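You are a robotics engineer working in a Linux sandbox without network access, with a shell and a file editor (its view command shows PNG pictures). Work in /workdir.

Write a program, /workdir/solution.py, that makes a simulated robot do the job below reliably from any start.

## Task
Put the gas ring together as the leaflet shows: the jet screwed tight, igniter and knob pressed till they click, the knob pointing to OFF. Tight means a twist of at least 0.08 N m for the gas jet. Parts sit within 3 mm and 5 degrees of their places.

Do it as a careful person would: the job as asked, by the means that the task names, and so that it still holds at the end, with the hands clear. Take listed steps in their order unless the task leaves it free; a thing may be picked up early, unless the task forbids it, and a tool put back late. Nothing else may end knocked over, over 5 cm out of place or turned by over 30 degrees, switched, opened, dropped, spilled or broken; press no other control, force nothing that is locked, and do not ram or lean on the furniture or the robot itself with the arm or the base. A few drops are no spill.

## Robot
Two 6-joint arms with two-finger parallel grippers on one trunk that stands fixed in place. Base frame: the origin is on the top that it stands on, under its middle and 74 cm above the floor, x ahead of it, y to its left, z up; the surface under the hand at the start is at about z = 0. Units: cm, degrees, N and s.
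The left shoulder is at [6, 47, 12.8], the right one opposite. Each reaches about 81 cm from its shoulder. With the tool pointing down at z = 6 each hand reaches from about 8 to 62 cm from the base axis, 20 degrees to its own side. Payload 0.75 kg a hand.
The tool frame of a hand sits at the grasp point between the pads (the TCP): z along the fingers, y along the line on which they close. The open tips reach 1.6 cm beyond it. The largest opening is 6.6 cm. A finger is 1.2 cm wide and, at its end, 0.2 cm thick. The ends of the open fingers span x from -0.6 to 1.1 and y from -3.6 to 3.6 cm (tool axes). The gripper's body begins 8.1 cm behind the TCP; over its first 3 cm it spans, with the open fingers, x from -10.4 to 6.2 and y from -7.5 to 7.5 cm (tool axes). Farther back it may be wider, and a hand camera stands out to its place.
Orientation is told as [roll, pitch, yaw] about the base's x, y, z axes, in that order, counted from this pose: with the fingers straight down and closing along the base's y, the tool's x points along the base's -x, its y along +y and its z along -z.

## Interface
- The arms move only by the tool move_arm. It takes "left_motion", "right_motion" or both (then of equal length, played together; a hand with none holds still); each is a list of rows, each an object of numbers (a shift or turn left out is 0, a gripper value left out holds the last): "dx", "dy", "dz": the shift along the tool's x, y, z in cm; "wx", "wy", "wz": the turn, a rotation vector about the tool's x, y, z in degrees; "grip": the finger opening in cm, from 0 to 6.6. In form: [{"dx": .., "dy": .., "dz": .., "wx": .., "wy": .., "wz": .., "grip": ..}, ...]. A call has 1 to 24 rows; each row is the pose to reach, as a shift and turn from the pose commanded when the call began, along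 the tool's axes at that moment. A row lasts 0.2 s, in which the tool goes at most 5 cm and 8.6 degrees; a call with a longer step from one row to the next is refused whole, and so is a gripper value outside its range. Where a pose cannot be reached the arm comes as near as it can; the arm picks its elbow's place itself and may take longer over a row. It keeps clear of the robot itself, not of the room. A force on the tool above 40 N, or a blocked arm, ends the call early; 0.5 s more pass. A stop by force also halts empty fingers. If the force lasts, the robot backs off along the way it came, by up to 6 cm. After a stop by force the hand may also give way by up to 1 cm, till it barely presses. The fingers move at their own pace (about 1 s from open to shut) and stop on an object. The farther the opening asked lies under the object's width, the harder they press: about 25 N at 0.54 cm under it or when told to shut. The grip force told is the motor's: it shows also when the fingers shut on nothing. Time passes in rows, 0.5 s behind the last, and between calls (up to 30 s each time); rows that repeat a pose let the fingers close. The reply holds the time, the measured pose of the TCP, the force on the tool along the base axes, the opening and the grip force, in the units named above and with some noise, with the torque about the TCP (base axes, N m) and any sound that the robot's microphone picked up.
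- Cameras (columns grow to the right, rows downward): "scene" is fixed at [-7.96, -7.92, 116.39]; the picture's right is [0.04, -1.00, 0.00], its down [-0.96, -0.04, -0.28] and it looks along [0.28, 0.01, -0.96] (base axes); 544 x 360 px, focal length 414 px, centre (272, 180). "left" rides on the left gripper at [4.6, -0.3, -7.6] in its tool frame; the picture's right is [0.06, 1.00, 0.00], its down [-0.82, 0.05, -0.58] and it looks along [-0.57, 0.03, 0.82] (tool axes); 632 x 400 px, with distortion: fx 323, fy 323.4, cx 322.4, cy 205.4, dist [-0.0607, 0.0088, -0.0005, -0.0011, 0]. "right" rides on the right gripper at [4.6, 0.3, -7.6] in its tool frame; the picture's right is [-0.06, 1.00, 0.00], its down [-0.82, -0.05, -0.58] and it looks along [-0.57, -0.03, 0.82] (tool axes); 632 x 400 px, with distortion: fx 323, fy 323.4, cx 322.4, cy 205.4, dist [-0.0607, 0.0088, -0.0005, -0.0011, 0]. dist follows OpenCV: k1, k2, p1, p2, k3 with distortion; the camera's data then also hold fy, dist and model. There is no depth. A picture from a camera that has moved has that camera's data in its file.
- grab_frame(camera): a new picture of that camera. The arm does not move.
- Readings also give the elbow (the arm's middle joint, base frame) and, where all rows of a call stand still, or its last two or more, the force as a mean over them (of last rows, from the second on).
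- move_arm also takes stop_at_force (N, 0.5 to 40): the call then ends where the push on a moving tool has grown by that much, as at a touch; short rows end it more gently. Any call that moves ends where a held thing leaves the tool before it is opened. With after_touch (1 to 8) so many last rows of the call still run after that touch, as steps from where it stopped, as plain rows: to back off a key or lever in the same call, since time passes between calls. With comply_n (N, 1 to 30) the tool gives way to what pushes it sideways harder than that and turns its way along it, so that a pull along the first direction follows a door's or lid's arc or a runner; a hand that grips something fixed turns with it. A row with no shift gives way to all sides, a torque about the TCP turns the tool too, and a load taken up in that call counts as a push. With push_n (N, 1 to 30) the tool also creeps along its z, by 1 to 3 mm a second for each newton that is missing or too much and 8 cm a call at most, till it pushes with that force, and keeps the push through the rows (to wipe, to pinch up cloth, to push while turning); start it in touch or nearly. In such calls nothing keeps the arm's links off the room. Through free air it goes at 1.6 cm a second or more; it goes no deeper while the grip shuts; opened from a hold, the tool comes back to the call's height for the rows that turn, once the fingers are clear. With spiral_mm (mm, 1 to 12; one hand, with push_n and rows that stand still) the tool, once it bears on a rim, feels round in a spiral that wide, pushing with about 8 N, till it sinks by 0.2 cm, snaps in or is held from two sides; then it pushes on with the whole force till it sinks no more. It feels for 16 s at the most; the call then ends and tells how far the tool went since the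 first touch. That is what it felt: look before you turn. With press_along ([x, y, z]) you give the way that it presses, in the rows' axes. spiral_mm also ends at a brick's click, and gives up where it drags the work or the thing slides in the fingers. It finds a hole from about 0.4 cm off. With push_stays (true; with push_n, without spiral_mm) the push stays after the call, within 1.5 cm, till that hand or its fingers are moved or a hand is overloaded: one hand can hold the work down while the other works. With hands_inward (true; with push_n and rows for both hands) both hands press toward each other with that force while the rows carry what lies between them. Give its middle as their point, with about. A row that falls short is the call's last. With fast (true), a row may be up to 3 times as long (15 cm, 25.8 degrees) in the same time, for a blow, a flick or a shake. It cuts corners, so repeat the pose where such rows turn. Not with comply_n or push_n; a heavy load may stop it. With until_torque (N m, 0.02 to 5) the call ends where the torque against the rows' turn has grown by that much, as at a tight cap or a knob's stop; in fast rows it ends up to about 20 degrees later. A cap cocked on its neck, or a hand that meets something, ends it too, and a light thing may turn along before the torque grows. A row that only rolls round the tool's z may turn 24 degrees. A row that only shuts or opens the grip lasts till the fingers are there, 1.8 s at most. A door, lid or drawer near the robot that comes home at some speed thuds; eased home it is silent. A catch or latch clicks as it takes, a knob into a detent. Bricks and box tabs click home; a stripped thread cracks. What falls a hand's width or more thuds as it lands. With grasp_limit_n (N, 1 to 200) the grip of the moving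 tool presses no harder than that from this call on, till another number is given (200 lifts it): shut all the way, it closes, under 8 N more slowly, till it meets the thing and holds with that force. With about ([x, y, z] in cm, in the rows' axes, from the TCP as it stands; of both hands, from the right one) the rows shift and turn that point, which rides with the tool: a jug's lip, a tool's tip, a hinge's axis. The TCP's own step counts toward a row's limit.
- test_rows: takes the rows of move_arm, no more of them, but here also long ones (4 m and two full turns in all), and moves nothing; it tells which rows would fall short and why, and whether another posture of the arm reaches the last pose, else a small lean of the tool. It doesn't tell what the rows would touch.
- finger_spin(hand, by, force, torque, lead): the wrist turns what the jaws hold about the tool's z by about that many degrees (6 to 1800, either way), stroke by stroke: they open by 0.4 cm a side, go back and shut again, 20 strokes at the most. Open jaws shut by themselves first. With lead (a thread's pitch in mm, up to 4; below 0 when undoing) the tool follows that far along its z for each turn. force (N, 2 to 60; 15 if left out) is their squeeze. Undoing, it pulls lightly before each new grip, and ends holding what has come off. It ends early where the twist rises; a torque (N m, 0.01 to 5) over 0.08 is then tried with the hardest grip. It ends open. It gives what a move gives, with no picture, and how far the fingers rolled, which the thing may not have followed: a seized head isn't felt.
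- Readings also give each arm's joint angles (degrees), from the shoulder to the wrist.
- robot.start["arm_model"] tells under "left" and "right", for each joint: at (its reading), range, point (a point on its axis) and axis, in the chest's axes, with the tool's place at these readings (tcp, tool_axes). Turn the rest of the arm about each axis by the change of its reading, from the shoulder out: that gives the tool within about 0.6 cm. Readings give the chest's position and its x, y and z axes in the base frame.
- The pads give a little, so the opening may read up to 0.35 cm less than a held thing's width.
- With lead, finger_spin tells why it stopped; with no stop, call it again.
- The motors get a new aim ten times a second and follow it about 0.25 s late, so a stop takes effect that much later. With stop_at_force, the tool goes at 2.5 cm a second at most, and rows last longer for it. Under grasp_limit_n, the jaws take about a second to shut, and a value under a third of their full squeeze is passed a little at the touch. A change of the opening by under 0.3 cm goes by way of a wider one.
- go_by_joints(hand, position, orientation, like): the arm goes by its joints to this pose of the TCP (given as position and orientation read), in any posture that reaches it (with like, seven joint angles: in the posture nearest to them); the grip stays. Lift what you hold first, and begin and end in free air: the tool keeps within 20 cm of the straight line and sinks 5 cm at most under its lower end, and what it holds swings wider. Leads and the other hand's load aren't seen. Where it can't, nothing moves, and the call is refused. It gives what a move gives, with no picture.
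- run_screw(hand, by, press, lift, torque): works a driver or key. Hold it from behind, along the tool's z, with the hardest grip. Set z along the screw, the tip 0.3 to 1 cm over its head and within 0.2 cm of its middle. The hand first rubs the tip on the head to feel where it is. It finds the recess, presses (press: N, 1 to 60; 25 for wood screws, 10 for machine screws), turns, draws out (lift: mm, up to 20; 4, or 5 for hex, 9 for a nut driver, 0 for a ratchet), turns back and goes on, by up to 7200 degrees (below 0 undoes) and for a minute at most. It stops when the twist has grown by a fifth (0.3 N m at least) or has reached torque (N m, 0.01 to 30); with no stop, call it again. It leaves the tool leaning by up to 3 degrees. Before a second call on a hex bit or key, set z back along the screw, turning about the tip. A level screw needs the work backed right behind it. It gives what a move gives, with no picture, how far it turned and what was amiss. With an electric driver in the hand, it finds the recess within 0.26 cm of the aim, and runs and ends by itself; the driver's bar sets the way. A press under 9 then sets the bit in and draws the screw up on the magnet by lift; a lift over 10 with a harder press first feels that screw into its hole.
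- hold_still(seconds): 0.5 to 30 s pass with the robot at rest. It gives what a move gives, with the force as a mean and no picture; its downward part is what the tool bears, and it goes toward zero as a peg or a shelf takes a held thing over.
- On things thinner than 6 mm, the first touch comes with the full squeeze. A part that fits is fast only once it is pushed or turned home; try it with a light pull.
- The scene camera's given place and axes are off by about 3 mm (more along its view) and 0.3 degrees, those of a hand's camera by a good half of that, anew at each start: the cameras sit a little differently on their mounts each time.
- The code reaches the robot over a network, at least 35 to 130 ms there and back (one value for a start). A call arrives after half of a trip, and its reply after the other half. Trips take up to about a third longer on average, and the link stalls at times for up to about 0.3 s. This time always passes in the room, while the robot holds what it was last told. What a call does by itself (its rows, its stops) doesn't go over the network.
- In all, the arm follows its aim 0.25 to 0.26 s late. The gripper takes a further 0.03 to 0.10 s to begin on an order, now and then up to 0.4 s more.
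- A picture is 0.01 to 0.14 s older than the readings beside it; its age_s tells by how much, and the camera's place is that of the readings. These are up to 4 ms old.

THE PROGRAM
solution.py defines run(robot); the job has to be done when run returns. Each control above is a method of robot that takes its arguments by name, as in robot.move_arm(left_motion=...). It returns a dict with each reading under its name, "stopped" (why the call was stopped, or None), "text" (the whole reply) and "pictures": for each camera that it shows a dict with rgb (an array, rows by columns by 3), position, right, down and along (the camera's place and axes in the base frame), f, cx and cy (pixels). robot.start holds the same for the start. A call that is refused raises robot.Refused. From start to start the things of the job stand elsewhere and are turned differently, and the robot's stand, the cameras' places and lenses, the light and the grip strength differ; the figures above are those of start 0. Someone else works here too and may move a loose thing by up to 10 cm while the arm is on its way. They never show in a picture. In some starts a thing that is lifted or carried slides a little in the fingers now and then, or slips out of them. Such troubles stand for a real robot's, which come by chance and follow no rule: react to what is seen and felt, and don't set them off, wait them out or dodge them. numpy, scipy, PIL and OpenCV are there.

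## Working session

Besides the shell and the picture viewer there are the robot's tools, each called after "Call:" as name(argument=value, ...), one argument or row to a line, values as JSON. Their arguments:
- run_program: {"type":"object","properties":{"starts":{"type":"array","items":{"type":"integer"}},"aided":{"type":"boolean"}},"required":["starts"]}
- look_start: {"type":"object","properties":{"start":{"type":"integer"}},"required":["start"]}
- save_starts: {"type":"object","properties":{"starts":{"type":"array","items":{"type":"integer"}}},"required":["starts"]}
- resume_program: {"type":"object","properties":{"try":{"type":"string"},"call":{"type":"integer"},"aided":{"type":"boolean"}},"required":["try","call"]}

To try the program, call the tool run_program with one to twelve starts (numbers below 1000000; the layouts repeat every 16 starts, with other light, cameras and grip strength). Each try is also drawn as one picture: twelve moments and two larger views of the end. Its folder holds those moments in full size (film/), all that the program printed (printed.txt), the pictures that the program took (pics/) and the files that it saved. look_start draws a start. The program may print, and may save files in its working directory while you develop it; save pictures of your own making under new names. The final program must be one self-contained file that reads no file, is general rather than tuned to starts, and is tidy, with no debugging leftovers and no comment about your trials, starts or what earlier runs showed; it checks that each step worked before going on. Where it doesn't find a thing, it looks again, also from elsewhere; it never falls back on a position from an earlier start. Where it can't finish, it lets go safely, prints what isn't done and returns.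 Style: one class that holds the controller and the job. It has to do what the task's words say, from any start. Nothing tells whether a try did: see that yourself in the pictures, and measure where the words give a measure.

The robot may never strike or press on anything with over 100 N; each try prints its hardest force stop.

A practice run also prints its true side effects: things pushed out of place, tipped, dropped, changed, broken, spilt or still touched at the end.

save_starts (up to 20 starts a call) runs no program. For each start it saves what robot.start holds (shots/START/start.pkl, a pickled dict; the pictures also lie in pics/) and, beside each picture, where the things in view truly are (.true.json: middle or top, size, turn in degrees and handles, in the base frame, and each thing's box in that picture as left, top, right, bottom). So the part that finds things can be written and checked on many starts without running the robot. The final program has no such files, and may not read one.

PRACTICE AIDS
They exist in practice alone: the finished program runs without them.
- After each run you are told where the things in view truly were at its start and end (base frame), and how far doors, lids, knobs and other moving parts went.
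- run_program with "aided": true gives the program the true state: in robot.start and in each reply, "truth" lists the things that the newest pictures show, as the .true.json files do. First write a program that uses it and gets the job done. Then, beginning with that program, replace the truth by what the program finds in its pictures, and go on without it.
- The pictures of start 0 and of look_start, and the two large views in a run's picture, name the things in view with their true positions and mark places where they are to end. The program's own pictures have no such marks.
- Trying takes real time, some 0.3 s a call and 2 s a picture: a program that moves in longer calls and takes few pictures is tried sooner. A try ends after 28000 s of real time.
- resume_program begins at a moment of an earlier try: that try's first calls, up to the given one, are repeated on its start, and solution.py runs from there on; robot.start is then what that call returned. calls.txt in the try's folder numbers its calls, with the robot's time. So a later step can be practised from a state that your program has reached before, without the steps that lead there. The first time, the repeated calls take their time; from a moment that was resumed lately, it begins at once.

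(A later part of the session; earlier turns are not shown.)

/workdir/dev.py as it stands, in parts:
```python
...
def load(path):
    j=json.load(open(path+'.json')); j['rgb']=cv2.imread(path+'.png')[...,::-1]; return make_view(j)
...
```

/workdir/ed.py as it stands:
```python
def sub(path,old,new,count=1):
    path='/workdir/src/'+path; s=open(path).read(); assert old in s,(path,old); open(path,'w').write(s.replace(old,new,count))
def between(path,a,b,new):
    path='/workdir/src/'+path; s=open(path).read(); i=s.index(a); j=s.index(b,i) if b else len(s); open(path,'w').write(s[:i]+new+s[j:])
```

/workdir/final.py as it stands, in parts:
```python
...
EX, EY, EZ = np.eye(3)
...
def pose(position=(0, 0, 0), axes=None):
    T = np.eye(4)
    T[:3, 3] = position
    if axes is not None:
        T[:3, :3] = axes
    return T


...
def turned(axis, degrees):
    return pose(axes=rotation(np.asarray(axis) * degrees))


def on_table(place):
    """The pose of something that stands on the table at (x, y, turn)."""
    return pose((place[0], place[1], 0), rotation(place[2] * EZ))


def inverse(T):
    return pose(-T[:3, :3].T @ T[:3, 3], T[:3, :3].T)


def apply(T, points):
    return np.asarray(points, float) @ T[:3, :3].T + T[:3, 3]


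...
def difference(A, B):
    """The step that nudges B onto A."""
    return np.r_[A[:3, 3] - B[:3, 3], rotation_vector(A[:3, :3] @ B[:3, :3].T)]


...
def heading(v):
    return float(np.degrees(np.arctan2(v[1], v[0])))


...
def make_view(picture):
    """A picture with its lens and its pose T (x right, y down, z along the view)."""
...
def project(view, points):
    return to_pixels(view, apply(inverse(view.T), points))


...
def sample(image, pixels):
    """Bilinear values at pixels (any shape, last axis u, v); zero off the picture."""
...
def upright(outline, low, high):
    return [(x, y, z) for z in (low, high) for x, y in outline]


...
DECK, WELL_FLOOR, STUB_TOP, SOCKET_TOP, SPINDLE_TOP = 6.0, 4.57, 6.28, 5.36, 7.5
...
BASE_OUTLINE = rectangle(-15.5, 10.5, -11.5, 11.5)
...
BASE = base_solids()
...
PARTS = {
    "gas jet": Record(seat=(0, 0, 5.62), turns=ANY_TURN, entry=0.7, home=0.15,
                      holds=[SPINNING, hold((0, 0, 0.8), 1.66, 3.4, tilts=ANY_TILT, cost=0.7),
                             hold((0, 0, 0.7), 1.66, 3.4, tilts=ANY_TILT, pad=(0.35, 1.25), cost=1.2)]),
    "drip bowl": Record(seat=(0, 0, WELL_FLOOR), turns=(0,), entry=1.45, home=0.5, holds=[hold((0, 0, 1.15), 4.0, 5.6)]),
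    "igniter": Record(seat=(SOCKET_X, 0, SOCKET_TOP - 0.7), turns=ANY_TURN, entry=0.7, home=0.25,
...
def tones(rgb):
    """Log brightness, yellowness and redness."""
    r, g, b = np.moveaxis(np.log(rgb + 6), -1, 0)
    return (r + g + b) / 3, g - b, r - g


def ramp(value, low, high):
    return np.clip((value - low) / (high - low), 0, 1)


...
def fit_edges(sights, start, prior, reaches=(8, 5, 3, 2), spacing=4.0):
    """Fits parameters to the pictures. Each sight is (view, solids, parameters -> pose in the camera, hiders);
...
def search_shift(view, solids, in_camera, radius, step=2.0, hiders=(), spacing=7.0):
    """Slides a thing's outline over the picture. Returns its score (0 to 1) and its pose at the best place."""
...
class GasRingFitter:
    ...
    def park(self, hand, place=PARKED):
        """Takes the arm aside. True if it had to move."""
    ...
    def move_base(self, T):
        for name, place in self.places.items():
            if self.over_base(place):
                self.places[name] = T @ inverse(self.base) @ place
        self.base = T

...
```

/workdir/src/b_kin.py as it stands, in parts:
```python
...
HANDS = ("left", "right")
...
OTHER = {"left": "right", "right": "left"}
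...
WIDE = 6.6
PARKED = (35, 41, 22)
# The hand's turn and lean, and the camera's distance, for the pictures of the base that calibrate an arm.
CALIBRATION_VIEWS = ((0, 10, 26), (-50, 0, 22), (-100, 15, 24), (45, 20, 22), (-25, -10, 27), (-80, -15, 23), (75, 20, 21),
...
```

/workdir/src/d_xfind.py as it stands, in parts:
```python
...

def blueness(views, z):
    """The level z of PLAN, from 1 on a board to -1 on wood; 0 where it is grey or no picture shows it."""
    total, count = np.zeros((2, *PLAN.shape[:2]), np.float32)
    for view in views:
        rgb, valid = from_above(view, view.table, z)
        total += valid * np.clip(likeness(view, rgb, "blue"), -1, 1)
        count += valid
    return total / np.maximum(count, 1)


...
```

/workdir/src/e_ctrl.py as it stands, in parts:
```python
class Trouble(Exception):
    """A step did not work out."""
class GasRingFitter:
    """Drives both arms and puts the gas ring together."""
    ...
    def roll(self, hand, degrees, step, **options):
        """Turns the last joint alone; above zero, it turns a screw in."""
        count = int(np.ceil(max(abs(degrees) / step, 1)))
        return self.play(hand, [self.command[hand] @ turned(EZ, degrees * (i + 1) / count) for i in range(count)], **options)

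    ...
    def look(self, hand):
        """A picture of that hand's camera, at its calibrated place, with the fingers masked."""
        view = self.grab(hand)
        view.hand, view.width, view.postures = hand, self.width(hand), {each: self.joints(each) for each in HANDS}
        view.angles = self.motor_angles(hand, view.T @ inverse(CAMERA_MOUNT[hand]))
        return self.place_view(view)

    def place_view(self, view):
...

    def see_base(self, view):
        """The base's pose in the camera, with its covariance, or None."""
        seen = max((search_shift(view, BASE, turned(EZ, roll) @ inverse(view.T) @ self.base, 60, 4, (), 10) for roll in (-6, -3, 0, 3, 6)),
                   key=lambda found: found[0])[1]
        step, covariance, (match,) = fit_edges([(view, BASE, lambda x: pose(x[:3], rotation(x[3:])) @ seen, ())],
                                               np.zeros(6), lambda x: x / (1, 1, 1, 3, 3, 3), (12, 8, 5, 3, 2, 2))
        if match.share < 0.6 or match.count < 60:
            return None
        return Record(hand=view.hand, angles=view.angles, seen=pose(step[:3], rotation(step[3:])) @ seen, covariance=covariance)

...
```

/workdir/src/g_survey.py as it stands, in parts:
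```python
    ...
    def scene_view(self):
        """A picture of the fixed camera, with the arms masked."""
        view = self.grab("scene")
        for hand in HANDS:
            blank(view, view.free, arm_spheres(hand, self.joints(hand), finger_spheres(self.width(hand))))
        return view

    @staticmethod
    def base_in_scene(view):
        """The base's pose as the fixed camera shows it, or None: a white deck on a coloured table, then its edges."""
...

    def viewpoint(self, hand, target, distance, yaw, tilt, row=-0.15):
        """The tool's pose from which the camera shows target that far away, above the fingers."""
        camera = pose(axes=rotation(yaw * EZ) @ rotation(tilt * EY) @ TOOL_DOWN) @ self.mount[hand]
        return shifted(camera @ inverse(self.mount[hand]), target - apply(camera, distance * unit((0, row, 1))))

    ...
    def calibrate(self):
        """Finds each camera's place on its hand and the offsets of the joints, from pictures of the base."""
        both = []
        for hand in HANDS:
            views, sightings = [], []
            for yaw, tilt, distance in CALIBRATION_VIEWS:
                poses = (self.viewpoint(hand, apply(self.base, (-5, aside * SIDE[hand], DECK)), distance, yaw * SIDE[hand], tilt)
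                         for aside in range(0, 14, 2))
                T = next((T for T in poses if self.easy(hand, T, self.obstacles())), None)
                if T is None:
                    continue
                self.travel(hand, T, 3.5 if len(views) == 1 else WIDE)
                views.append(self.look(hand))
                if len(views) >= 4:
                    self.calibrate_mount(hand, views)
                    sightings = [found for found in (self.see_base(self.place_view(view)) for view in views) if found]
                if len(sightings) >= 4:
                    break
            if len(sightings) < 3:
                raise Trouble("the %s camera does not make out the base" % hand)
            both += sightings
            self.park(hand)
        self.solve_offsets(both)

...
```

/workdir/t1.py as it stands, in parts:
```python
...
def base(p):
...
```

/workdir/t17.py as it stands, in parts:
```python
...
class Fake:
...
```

View /workdir/v/a.png

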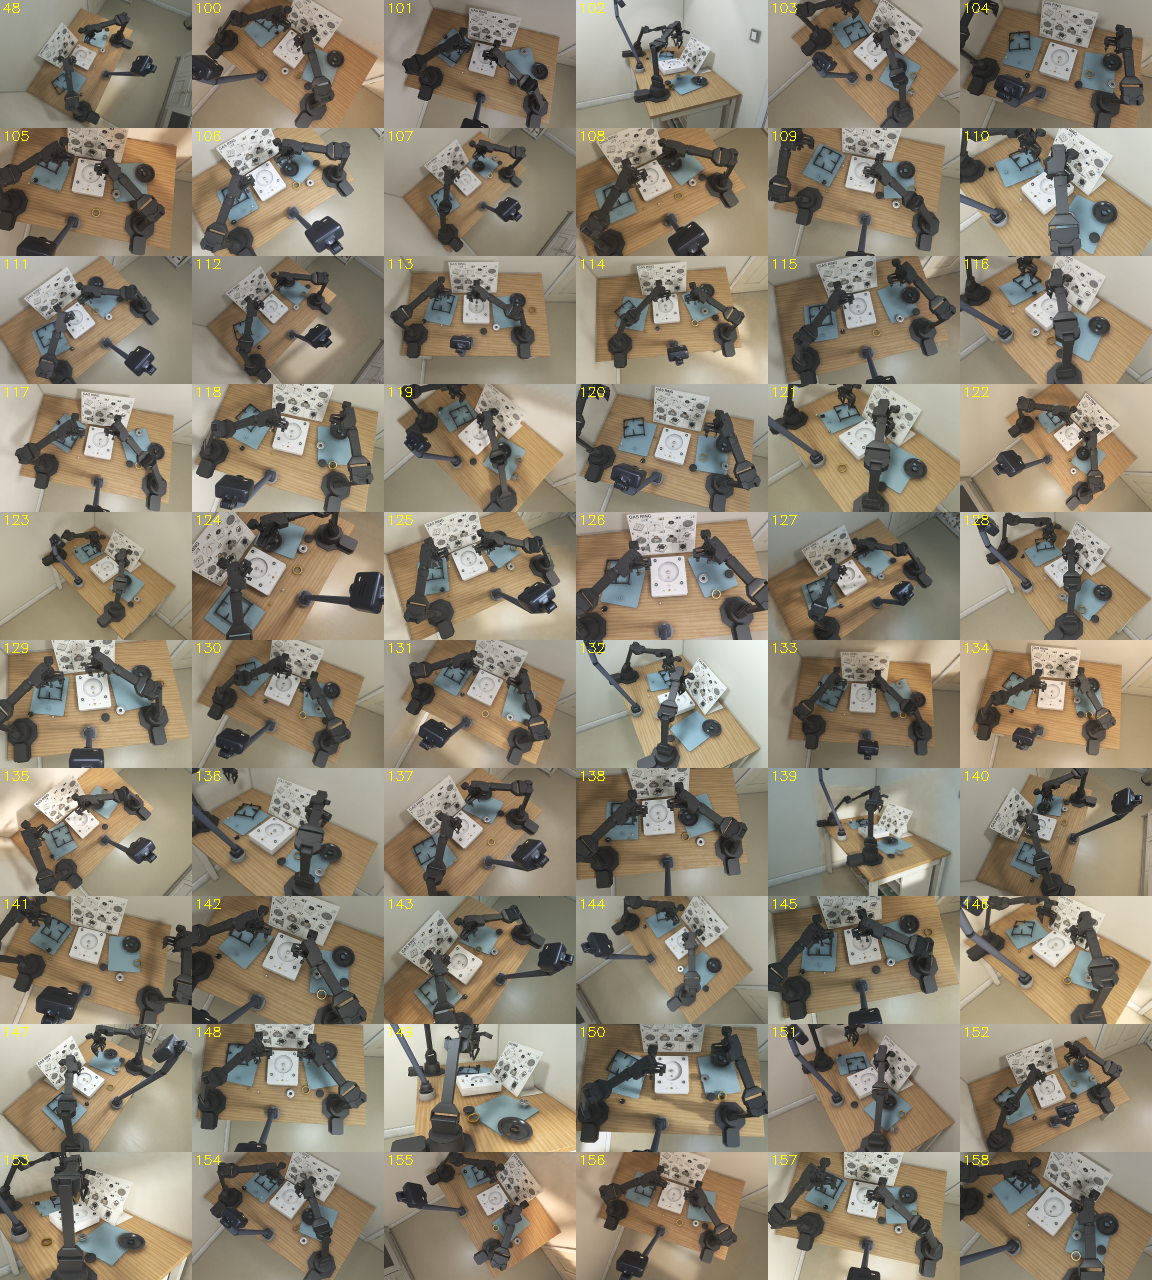

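```bash
cd /workdir && cat > e1.py <<'E'
from ed import *
between('g_survey.py','''    @staticmethod
    def base_in_scene(view):''','''    def viewpoint(''','''    def base_in_scene(self):
        """The base's pose as the fixed camera shows it, or None."""
        view, best = self.scene_view(), Record(T=None, merit=0.42)
        camera, hiders = inverse(view.T), [(PARTS[name].solids, pose(PARTS[name].seat)) for name in self.fitted]
        for T in itertools.islice(spot_base(view), 12):
            x, _, (match,) = fit_edges([(view, BASE, lambda x: camera @ T @ on_table(x), [(solids, camera @ T @ seat) for solids, seat in hiders])],
                                       np.zeros(3), lambda x: x / (3, 3, 8), (8, 6, 4, 3, 2), 2.5)
            best = max(best, Record(T=T @ on_table(x), merit=match.share * match.count / (match.count + 20)), key=lambda fit: fit.merit)
            if best.merit > 0.6:
                break
        return best.T

    def base_from_above(self, hand):
        """The base's pose as that hand's camera shows it, or None."""
        self.park(OTHER[hand])
        self.park(hand, LOOKOUT)
        view = self.look(hand)
        for guess in itertools.islice(spot_base(view), 6):
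            sighting = self.see_base(view, guess)
            if sighting:
                T = view.T @ sighting.seen
                return on_table((*apply(T, (0, 0, DECK))[:2], heading(T[:2, 0])))
        return None

    def find_base(self):
        """Takes the arms aside and finds the base. If they hide it there, they move; last, the hands' cameras look for it."""
        def looks():
            for aside in (PARKED, (30, 44, 34), (46, 46, 16)):
                for hand in HANDS:
                    self.park(hand, aside)
                yield self.base_in_scene()
            yield from map(self.base_from_above, HANDS)

        T = next((T for T in looks() if T is not None), None)
        if T is None:
            raise Trouble("the base was not found")
        if self.base is None or np.linalg.norm(difference(T, self.base) / (1.5, 1.5, 1, 1, 1, 4)) > 1:
            self.move_base(T)
        self.base_lost = False

''')
sub('d_xfind.py','''def blueness(views, z):''','''def spot_base(view):
    """Yields poses at which the picture shows a white deck of the base's size on the coloured table, the likeliest first."""
    light, yellow, red = tones(cv2.GaussianBlur(view.rgb, (0, 0), 1.0))
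    table = project(view, [(x, y, 0) for x in range(5, 55, 2) for y in range(-55, 56, 2)])
    table = table[sample(view.free, table) > 0.99]
    brightest = np.argsort(sample(light, table))[-len(table) // 16:]
    white = [np.median(sample(tone, table[brightest])) for tone in (light, yellow, red)]
    whiteness = ramp(light - white[0], -0.9, -0.4) * ramp(np.hypot(yellow - white[1], red - white[2]), 0.2, 0.08)
    whiteness = ((whiteness - 0.5) * view.free).astype(np.float32)
    deck = np.array([(x, y, DECK) for x in np.arange(-14.5, 10, 2) for y in np.arange(-10.5, 11, 3) if np.hypot(x, y) > 8])
    shell, guesses, given = np.array(upright(BASE_OUTLINE, 0, DECK)), [], []
    for x, y, yaw in itertools.product(range(20, 54, 2), range(-24, 25, 2), range(-30, 31, 10)):
        T = on_table((x, y, yaw))
        hull = cv2.convexHull(project(view, apply(T, shell)).astype(np.float32))[:, 0]
        around = hull.mean(0) + 1.22 * (np.linspace(hull, np.roll(hull, 1, 0), 6) - hull.mean(0))
        guesses.append((sample(whiteness, project(view, apply(T, deck))).mean() - 0.7 * sample(whiteness, around).mean(), T))
    for _, T in sorted(guesses, key=lambda guess: -guess[0]):
        if all(np.linalg.norm(difference(T, other) / (3, 3, 1, 1, 1, 12)) > 1 for other in given):
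            given.append(T)
            yield T


def blueness(views, z):''')
sub('e_ctrl.py','''    def see_base(self, view):
        """The base's pose in the camera, with its covariance, or None."""
        seen = max((search_shift(view, BASE, turned(EZ, roll) @ inverse(view.T) @ self.base, 60''','''    def see_base(self, view, guess):
        """The base's pose in the camera, with its covariance, or None."""
        seen = max((search_shift(view, BASE, turned(EZ, roll) @ inverse(view.T) @ guess, 60''')
sub('g_survey.py','self.see_base(self.place_view(view))','self.see_base(self.place_view(view), self.base)')
sub('b_kin.py','PARKED = (35, 41, 22)\n','PARKED, LOOKOUT = (35, 41, 22), (27, 10, 30)\n')
E
python e1.py; cat ed.py; cat > t61.py <<'E'
from dev import *
from t17 import Fake
ALL=pickle.load(open('layouts.pkl','rb'))
for st in list(map(int,sys.argv[1:])):
    s=GasRingFitter(Fake(st)); p=s.reply['pictures']['scene']; s.grab=lambda c: make_view(p)
    v=s.scene_view(); c=ALL[st%16]['gas ring base']; B=on_table((c['centre'][0],c['centre'][1],c['yaw']+90))@pose((1.7,0,0))
    t=time.time(); R=[]
    for T in itertools.islice(spot_base(v),12):
        x,_,(m,)=fit_edges([(v,BASE,lambda x: inverse(v.T)@T@on_table(x),())],np.zeros(3),lambda x:x/(3,3,8),(8,6,4,3,2),2.5)
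        d=difference(T@on_table(x),B); R.append((np.hypot(*d[:2])<2.2 and abs(d[5])<3,m.share*m.count/(m.count+20)))
    print(st,'first right',next((i for i,r in enumerate(R) if r[0]),None),'right %.2f wrong %.2f'%(max([r[1] for r in R if r[0]]+[0]),max([r[1] for r in R if not r[0]]+[0])),end=' | ' if st%3 else '\n')
E
(python t61.py 48 $(seq 100 129) > /tmp/o1 & python t61.py $(seq 130 158) > /tmp/o2; wait); cat /tmp/o1 /tmp/o2
```

```text
def sub(path,old,new,count=1):
    path='/workdir/src/'+path; s=open(path).read(); assert old in s,(path,old); open(path,'w').write(s.replace(old,new,count))
def between(path,a,b,new):
    path='/workdir/src/'+path; s=open(path).read(); i=s.index(a); j=s.index(b,i) if b else len(s); open(path,'w').write(s[:i]+new+s[j:])
48 first right 0 right 0.50 wrong 0.21
100 first right 0 right 0.70 wrong 0.25 | 101 first right 0 right 0.69 wrong 0.31 | 102 first right 11 right 0.71 wrong 0.17
103 first right 0 right 0.68 wrong 0.20 | 104 first right 0 right 0.73 wrong 0.23 | 105 first right 0 right 0.70 wrong 0.20
106 first right 0 right 0.71 wrong 0.30 | 107 first right 0 right 0.64 wrong 0.28 | 108 first right 0 right 0.70 wrong 0.19
109 first right 0 right 0.69 wrong 0.22 | 110 first right 0 right 0.71 wrong 0.20 | 111 first right 0 right 0.67 wrong 0.21
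112 first right 0 right 0.65 wrong 0.28 | 113 first right 0 right 0.69 wrong 0.25 | 114 first right 0 right 0.71 wrong 0.30
115 first right 0 right 0.74 wrong 0.23 | 116 first right 0 right 0.64 wrong 0.20 | 117 first right 0 right 0.68 wrong 0.22
118 first right 0 right 0.71 wrong 0.22 | 119 first right 0 right 0.57 wrong 0.19 | 120 first right 0 right 0.72 wrong 0.26
121 first right 0 right 0.66 wrong 0.21 | 122 first right 0 right 0.61 wrong 0.15 | 123 first right 0 right 0.67 wrong 0.36
124 first right 1 right 0.66 wrong 0.18 | 125 first right 0 right 0.67 wrong 0.21 | 126 first right 1 right 0.76 wrong 0.26
127 first right 0 right 0.67 wrong 0.18 | 128 first right 0 right 0.62 wrong 0.25 | 129 first right 0 right 0.73 wrong 0.22
130 first right 0 right 0.65 wrong 0.19 | 131 first right 0 right 0.74 wrong 0.14 | 132 first right None right 0.00 wrong 0.21
133 first right 0 right 0.68 wrong 0.22 | 134 first right 0 right 0.68 wrong 0.29 | 135 first right 0 right 0.65 wrong 0.40
136 first right 0 right 0.67 wrong 0.24 | 137 first right 0 right 0.64 wrong 0.25 | 138 first right 0 right 0.70 wrong 0.19
139 first right None right 0.00 wrong 0.20 | 140 first right 0 right 0.55 wrong 0.20 | 141 first right 0 right 0.74 wrong 0.16
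142 first right 0 right 0.73 wrong 0.21 | 143 first right 0 right 0.69 wrong 0.22 | 144 first right 0 right 0.58 wrong 0.28
145 first right 0 right 0.66 wrong 0.26 | 146 first right 1 right 0.65 wrong 0.16 | 147 first right 0 right 0.70 wrong 0.28
148 first right 0 right 0.71 wrong 0.26 | 149 first right None right 0.00 wrong 0.17 | 150 first right 0 right 0.70 wrong 0.21
151 first right 0 right 0.71 wrong 0.16 | 152 first right 0 right 0.71 wrong 0.24 | 153 first right None right 0.00 wrong 0.22
154 first right 0 right 0.73 wrong 0.17 | 155 first right 0 right 0.61 wrong 0.19 | 156 first right 1 right 0.67 wrong 0.29
157 first right 0 right 0.72 wrong 0.25 | 158 first right 0 right 0.72 wrong 0.33 | 
```

```bash
cd /workdir && ls && wc -l src/*
```

```text
B.pkl
R.pkl
__pycache__
ba0.pkl
ba0.py
baseP.pkl
basefits2.pkl
bound.pkl
build.py
dev.py
dev_solution.py
ds.py
e1.py
e_sink.py
ed.py
exp.py
exp2.py
final.py
final_035.py
layouts.pkl
lib0.py
lib1.py
mont.py
mount.pkl
pics
runs
rv.py
shapefit.py
shots
solution.py
src
src_bak1
start0
summ.sh
t1.py
t10.py
t11.py
t12.py
t13.py
t14.py
t15.py
t16.py
t17.py
t18.py
t19.py
t2.py
t20.py
t21.py
t22.py
t23.py
t24.py
t25.py
t26.py
t27.py
t28.py
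t29.py
t3.py
t30.py
t31.py
t32.py
t33.py
t34.py
t35.py
t36.py
t37.py
t38.py
t39.py
t4.py
t40.py
t41.py
t42.py
t43.py
t44.py
t45.py
t46.py
t47.py
t48.py
t49.py
t5.py
t50.py
t51.py
t52.py
t53.py
t54.py
t55.py
t56.py
t57.py
t58.py
t59.py
t6.py
t60.py
t61.py
t7.py
t8.py
t9.py
v
   279 src/a_geom.py
    67 src/b_kin.py
   163 src/c_models.py
   116 src/d_vision.py
   100 src/d_world.py
   193 src/d_xfind.py
   272 src/e_ctrl.py
   215 src/f_plan.py
   122 src/g_see.py
   290 src/g_survey.py
   306 src/h_job.py
     4 src/z_run.py
  2127 total
```

```bash
cd /workdir && cat src/d_xfind.py && cat t61.py
```

```text
# ---------------------------------------------------------------- spotting things on the table

GRID = 0.25
PLAN = np.stack(np.meshgrid(np.arange(0, 68, GRID), np.arange(-72, 82, GRID), indexing="ij"), -1)


def from_above(view, mask, z):
    """The picture laid onto the level z of PLAN, and where that holds."""
    points = np.dstack([PLAN, np.full(PLAN.shape[:2], z)])
    pixels, ray = project(view, points), points - view.T[:3, 3]
    distance = np.linalg.norm(ray, axis=2)
    rgb = cv2.GaussianBlur(view.rgb, (0, 0), float(np.clip(0.08 * view.lens[0, 0] / abs(ray[0, 0, 2]), 0.5, 3)))
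    return sample(rgb, pixels), (sample(mask, pixels) > 0.99) & (distance < 56) & (ray[..., 2] < -0.45 * distance)


def likeness(view, rgb, colour):
    """A measure that is greater on things of that colour than on the table or on a board."""
    light, yellow, red = np.array(tones(rgb)) - view.grey[:, None, None]
    return {"black": -2.5 * light, "brass": 5 * (yellow - 0.7 * red), "white": 2.5 * light - 4 * np.hypot(yellow, red),
            "steel": 0.6 * light - 6 * np.hypot(yellow, red), "blue": -4 * (yellow + red)}[colour]


def spot_base(view):
    """Yields poses at which the picture shows a white deck of the base's size on the coloured table, the likeliest first."""
    light, yellow, red = tones(cv2.GaussianBlur(view.rgb, (0, 0), 1.0))
    table = project(view, [(x, y, 0) for x in range(5, 55, 2) for y in range(-55, 56, 2)])
    table = table[sample(view.free, table) > 0.99]
    brightest = np.argsort(sample(light, table))[-len(table) // 16:]
    white = [np.median(sample(tone, table[brightest])) for tone in (light, yellow, red)]
    whiteness = ramp(light - white[0], -0.9, -0.4) * ramp(np.hypot(yellow - white[1], red - white[2]), 0.2, 0.08)
    whiteness = ((whiteness - 0.5) * view.free).astype(np.float32)
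    deck = np.array([(x, y, DECK) for x in np.arange(-14.5, 10, 2) for y in np.arange(-10.5, 11, 3) if np.hypot(x, y) > 8])
    shell, guesses, given = np.array(upright(BASE_OUTLINE, 0, DECK)), [], []
    for x, y, yaw in itertools.product(range(20, 54, 2), range(-24, 25, 2), range(-30, 31, 10)):
        T = on_table((x, y, yaw))
        hull = cv2.convexHull(project(view, apply(T, shell)).astype(np.float32))[:, 0]
        around = hull.mean(0) + 1.22 * (np.linspace(hull, np.roll(hull, 1, 0), 6) - hull.mean(0))
        guesses.append((sample(whiteness, project(view, apply(T, deck))).mean() - 0.7 * sample(whiteness, around).mean(), T))
    for _, T in sorted(guesses, key=lambda guess: -guess[0]):
        if all(np.linalg.norm(difference(T, other) / (3, 3, 1, 1, 1, 12)) > 1 for other in given):
            given.append(T)
            yield T


def blueness(views, z):
    """The level z of PLAN, from 1 on a board to -1 on wood; 0 where it is grey or no picture shows it."""
    total, count = np.zeros((2, *PLAN.shape[:2]), np.float32)
    for view in views:
        rgb, valid = from_above(view, view.table, z)
        total += valid * np.clip(likeness(view, rgb, "blue"), -1, 1)
        count += valid
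    return total / np.maximum(count, 1)


def spot_boards(blue):
    """Poses of the board-sized blue rectangles."""
    blue, boards, middle = blue.copy(), [], np.array(blue.shape[::-1]) / 2
    while True:
        found = []
        for turn in range(-90, 90, 2):
            warp = cv2.getRotationMatrix2D(middle, -turn, 1)
            warp[:, 2] += 350 - middle
            mean = cv2.blur(cv2.warpAffine(blue, warp, (700, 700)), tuple(int(size) for size in 2 * BOARD_HALF[::-1] / GRID))
            _, score, _, pixel = cv2.minMaxLoc(mean)
            found.append((score, *(PLAN[0, 0] + GRID * (cv2.invertAffineTransform(warp) @ (*pixel, 1))[::-1]), turn))
        score, *place = max(found)
        if score < 0.25:
            return boards
        boards.append(on_table(place))
        blue[np.all(np.abs((PLAN - place[:2]) @ boards[-1][:2, :2]) < BOARD_HALF + 1, 2)] = -1


def wood_ends(blue):
    """The y at which the table ends on the left, as far as the pictures show it."""
    far = blue[PLAN[:, 0, 0] > 20][:, PLAN[0, :, 1] > 50]
    evidence = np.sum(far < -0.6, 0) - 2 * np.sum((np.abs(far) < 0.4) & (far != 0), 0)
    return 50 + GRID * float(np.argmax(np.cumsum(evidence)))


def contrast_peaks(measure, valid, pairs, count=3):
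    """Places on PLAN where the measure is greater at the first than at the second point of the pairs, as (score, x, y)."""
    rows, columns = (np.flatnonzero(valid.any(axis)) for axis in (1, 0))
    if not len(rows):
        return []
    box = slice(rows[0], rows[-1] + 1), slice(columns[0], columns[-1] + 1)
    steps = np.round(np.asarray(pairs) / GRID).astype(int)
    margin, (height, width) = np.abs(steps).max(), valid[box].shape
    padded = np.pad(np.where(valid, measure, np.nan)[box].astype(np.float32), margin, constant_values=np.nan)
    total, seen = np.zeros((2, height, width), np.float32)
    for pair in steps + margin:
        inner, outer = (padded[i:i + height, j:j + width] for i, j in pair)
        step = np.tanh(inner - outer)
        total += np.nan_to_num(step)
        seen += ~np.isnan(step)
    score = cv2.GaussianBlur(total / np.maximum(seen, 0.75 * len(pairs)), (0, 0), 0.8)
    i, j = np.nonzero((score > 0.3) & (score == cv2.dilate(score, np.ones((9, 9), np.uint8))))
    return sorted(zip(score[i, j], *PLAN[box][i, j].T), reverse=True)[:count]


def ring_pairs(inner, outer, count=12):
    return [(inner * way, outer * way) for way in (rotation(a * EZ)[:2, 0] for a in np.arange(count) * 360 / count)]


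def frame_pairs(turn):
    return [(apply(turned(EZ, turn + quarter), [(FOOT, y, 0), (FOOT + out, y, 0)])[:, :2])
            for quarter in (0, 90, 180, 270) for y, out in ((-6, -1.3), (-3, 1.3), (3, -1.3), (6, 1.3))]


# How each part shows from above: its colour, the height of what shows, and for each turn pairs of points on and beside it.
SIGNS = {"gas jet": ("brass", 0.8, {0: ring_pairs(0.4, 1.7)}),
         "drip bowl": ("black", 1.2, {0: ring_pairs(6.3, 8.8, 16)}),
         "igniter": ("white", 1.2, {0: ring_pairs(0.1, 1.3)}),
         "burner body": ("steel", 2.4, {0: ring_pairs(1.8, 4.4)}),
         "flame crown": ("brass", 0.9, {0: ring_pairs(2.7, 4.1) + ring_pairs(2.7, 1.2, 6)}),
         "burner cover": ("black", 1.0, {0: ring_pairs(2.1, 4.1)}),
         "pan support": ("black", 2.2, {turn: frame_pairs(turn) for turn in range(0, 90, 5)}),
         "control knob": ("black", 0.8, {0: ring_pairs(1.1, 3.0)})}


def spot_part(name, view, mask, level=BOARD_TOP / 2):
    """Places where the part may lie on that level, the likeliest first."""
    colour, height, patterns = SIGNS[name]
    rgb, valid = from_above(view, mask, level + height)
    measure, spots = likeness(view, rgb, colour), []
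    for score, x, y, turn in sorted(((*peak, turn) for turn, pairs in patterns.items()
                                     for peak in contrast_peaks(measure, valid, pairs)), reverse=True):
        if all(np.hypot(*(spot.point[:2] - (x, y))) > 1.5 for spot in spots):
            spots.append(Record(score=float(score), point=np.array([x, y, level + height]), turn=turn, view=view))
    return spots[:3]


def relief(things, point, reach):
    """A function that gives the height of these things under points up to reach from point."""
    steps, eye = np.linspace(-reach, reach, 100), np.array([point[0], point[1], 1e3])
    rays = unit(np.stack([*np.meshgrid(steps, steps, indexing="ij"), np.full((100, 100), -1e3)], -1).reshape(-1, 3))
    near = [(solids, T) for solids, T in things if clearance(np.array([(*point[:2], 2, 1.5 * reach + 4)]), [(solids, T)]) < 0]
    heights = (1e3 + rays[:, 2] * first_hit(near, eye, rays)).reshape(100, 100)
    return lambda points: heights[tuple(np.clip((points[:, :2] - eye[:2]) * 49.5 / reach + 50, 0, 99).astype(int).T)]


def resting(name, axes, point, ground):
    """The pose in which a part with these axes comes to rest over point. Where its middle overhangs an edge, it leans."""
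    part = PARTS[name]

    def dropped(lean):
        T = pose((*point[:2], 0), rotation(lean) @ axes) @ pose(-part.middle)
        points = apply(T, part.skin)
        rise = ground(points) - points[:, 2]
        return rise.max(), shifted(T, rise.max() * EZ), points[rise > rise.max() - 0.1].mean(0)

    overhang = np.cross(EZ, point - dropped(0 * EZ)[2])
    leans = range(0, 29 if np.linalg.norm(overhang) > 0.25 * part.radius and np.ptp(ground(apply(dropped(0 * EZ)[1], part.skin))) > 0.2 else 1)
    return min((dropped(lean * unit(overhang)) for lean in leans), key=lambda option: option[0])[1]


def rests_about(name, axes, point, ground):
    """The different ways in which a part with these axes can rest near point."""
    poses = []
    for shift in ((0, 0, 0), (0.7, 0, 0), (-0.7, 0, 0), (0, 0.7, 0), (0, -0.7, 0)):
        T = resting(name, axes, point + shift, ground)
        if all(np.linalg.norm(difference(T, other)[2:] / (0.3, 6, 6, 6)) > 1 for other in poses):
            poses.append(T)
    return poses


def marked_turns(name, T, view):
    """The two turns about the part's axis at which its mark stands out most, above all by being brighter."""
    turns = np.arange(0, 360, 2.0)
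    on, beside = (project(view, [apply(T @ turned(EZ, turn), points) for turn in turns]) for points in MARKS[name])
    light, yellow, red = np.subtract(tones(sample(view.rgb, on)), tones(sample(view.rgb, beside)))
    contrast = np.tanh(1.5 * np.maximum(light, -0.4 * light) + 2 * np.hypot(yellow, red))
    contrast = np.mean(contrast * (sample(view.free, on) * sample(view.free, beside) > 0.99), 1)
    contrast = cv2.GaussianBlur(np.tile(contrast, 3), (0, 0), 1.0)[len(turns):-len(turns), 0]
    first = turns[np.argmax(contrast)]
    return first, turns[np.argmax(contrast - 9 * (np.abs(wrap(turns - first)) < 40))]


def bore_agreement(view, T, hiders):
    """From 1, where the jet's end that faces the camera looks as it should (a dull bore or a brass nozzle), to -1."""
    facing, shades = unit(view.T[:3, 3] - T[:3, 3]) @ T[:3, 2], []
    for radius in (0.2, 0.64):
        points = apply(inverse(view.T) @ T, circle(radius, JET_BARREL * (facing > 0)))
        points = points[first_hit(hiders, np.zeros(3), unit(points)) > np.linalg.norm(points, axis=1)]
        if len(points) < 4:
            return 0.0
        shades.append(np.median(likeness(view, sample(view.rgb, to_pixels(view, points))[None], "brass")))
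    return float(np.sign(facing) * ramp(abs(facing), 0.35, 0.65) * (1 - 2 * ramp(shades[1] - shades[0], 0.3, 0.9)))


def tilt_of(T):
    return angle_between(T[:3, 2], EZ)
from dev import *
from t17 import Fake
ALL=pickle.load(open('layouts.pkl','rb'))
for st in list(map(int,sys.argv[1:])):
    s=GasRingFitter(Fake(st)); p=s.reply['pictures']['scene']; s.grab=lambda c: make_view(p)
    v=s.scene_view(); c=ALL[st%16]['gas ring base']; B=on_table((c['centre'][0],c['centre'][1],c['yaw']+90))@pose((1.7,0,0))
    t=time.time(); R=[]
    for T in itertools.islice(spot_base(v),12):
        x,_,(m,)=fit_edges([(v,BASE,lambda x: inverse(v.T)@T@on_table(x),())],np.zeros(3),lambda x:x/(3,3,8),(8,6,4,3,2),2.5)
        d=difference(T@on_table(x),B); R.append((np.hypot(*d[:2])<2.2 and abs(d[5])<3,m.share*m.count/(m.count+20)))
    print(st,'first right',next((i for i,r in enumerate(R) if r[0]),None),'right %.2f wrong %.2f'%(max([r[1] for r in R if r[0]]+[0]),max([r[1] for r in R if not r[0]]+[0])),end=' | ' if st%3 else '\n')
```

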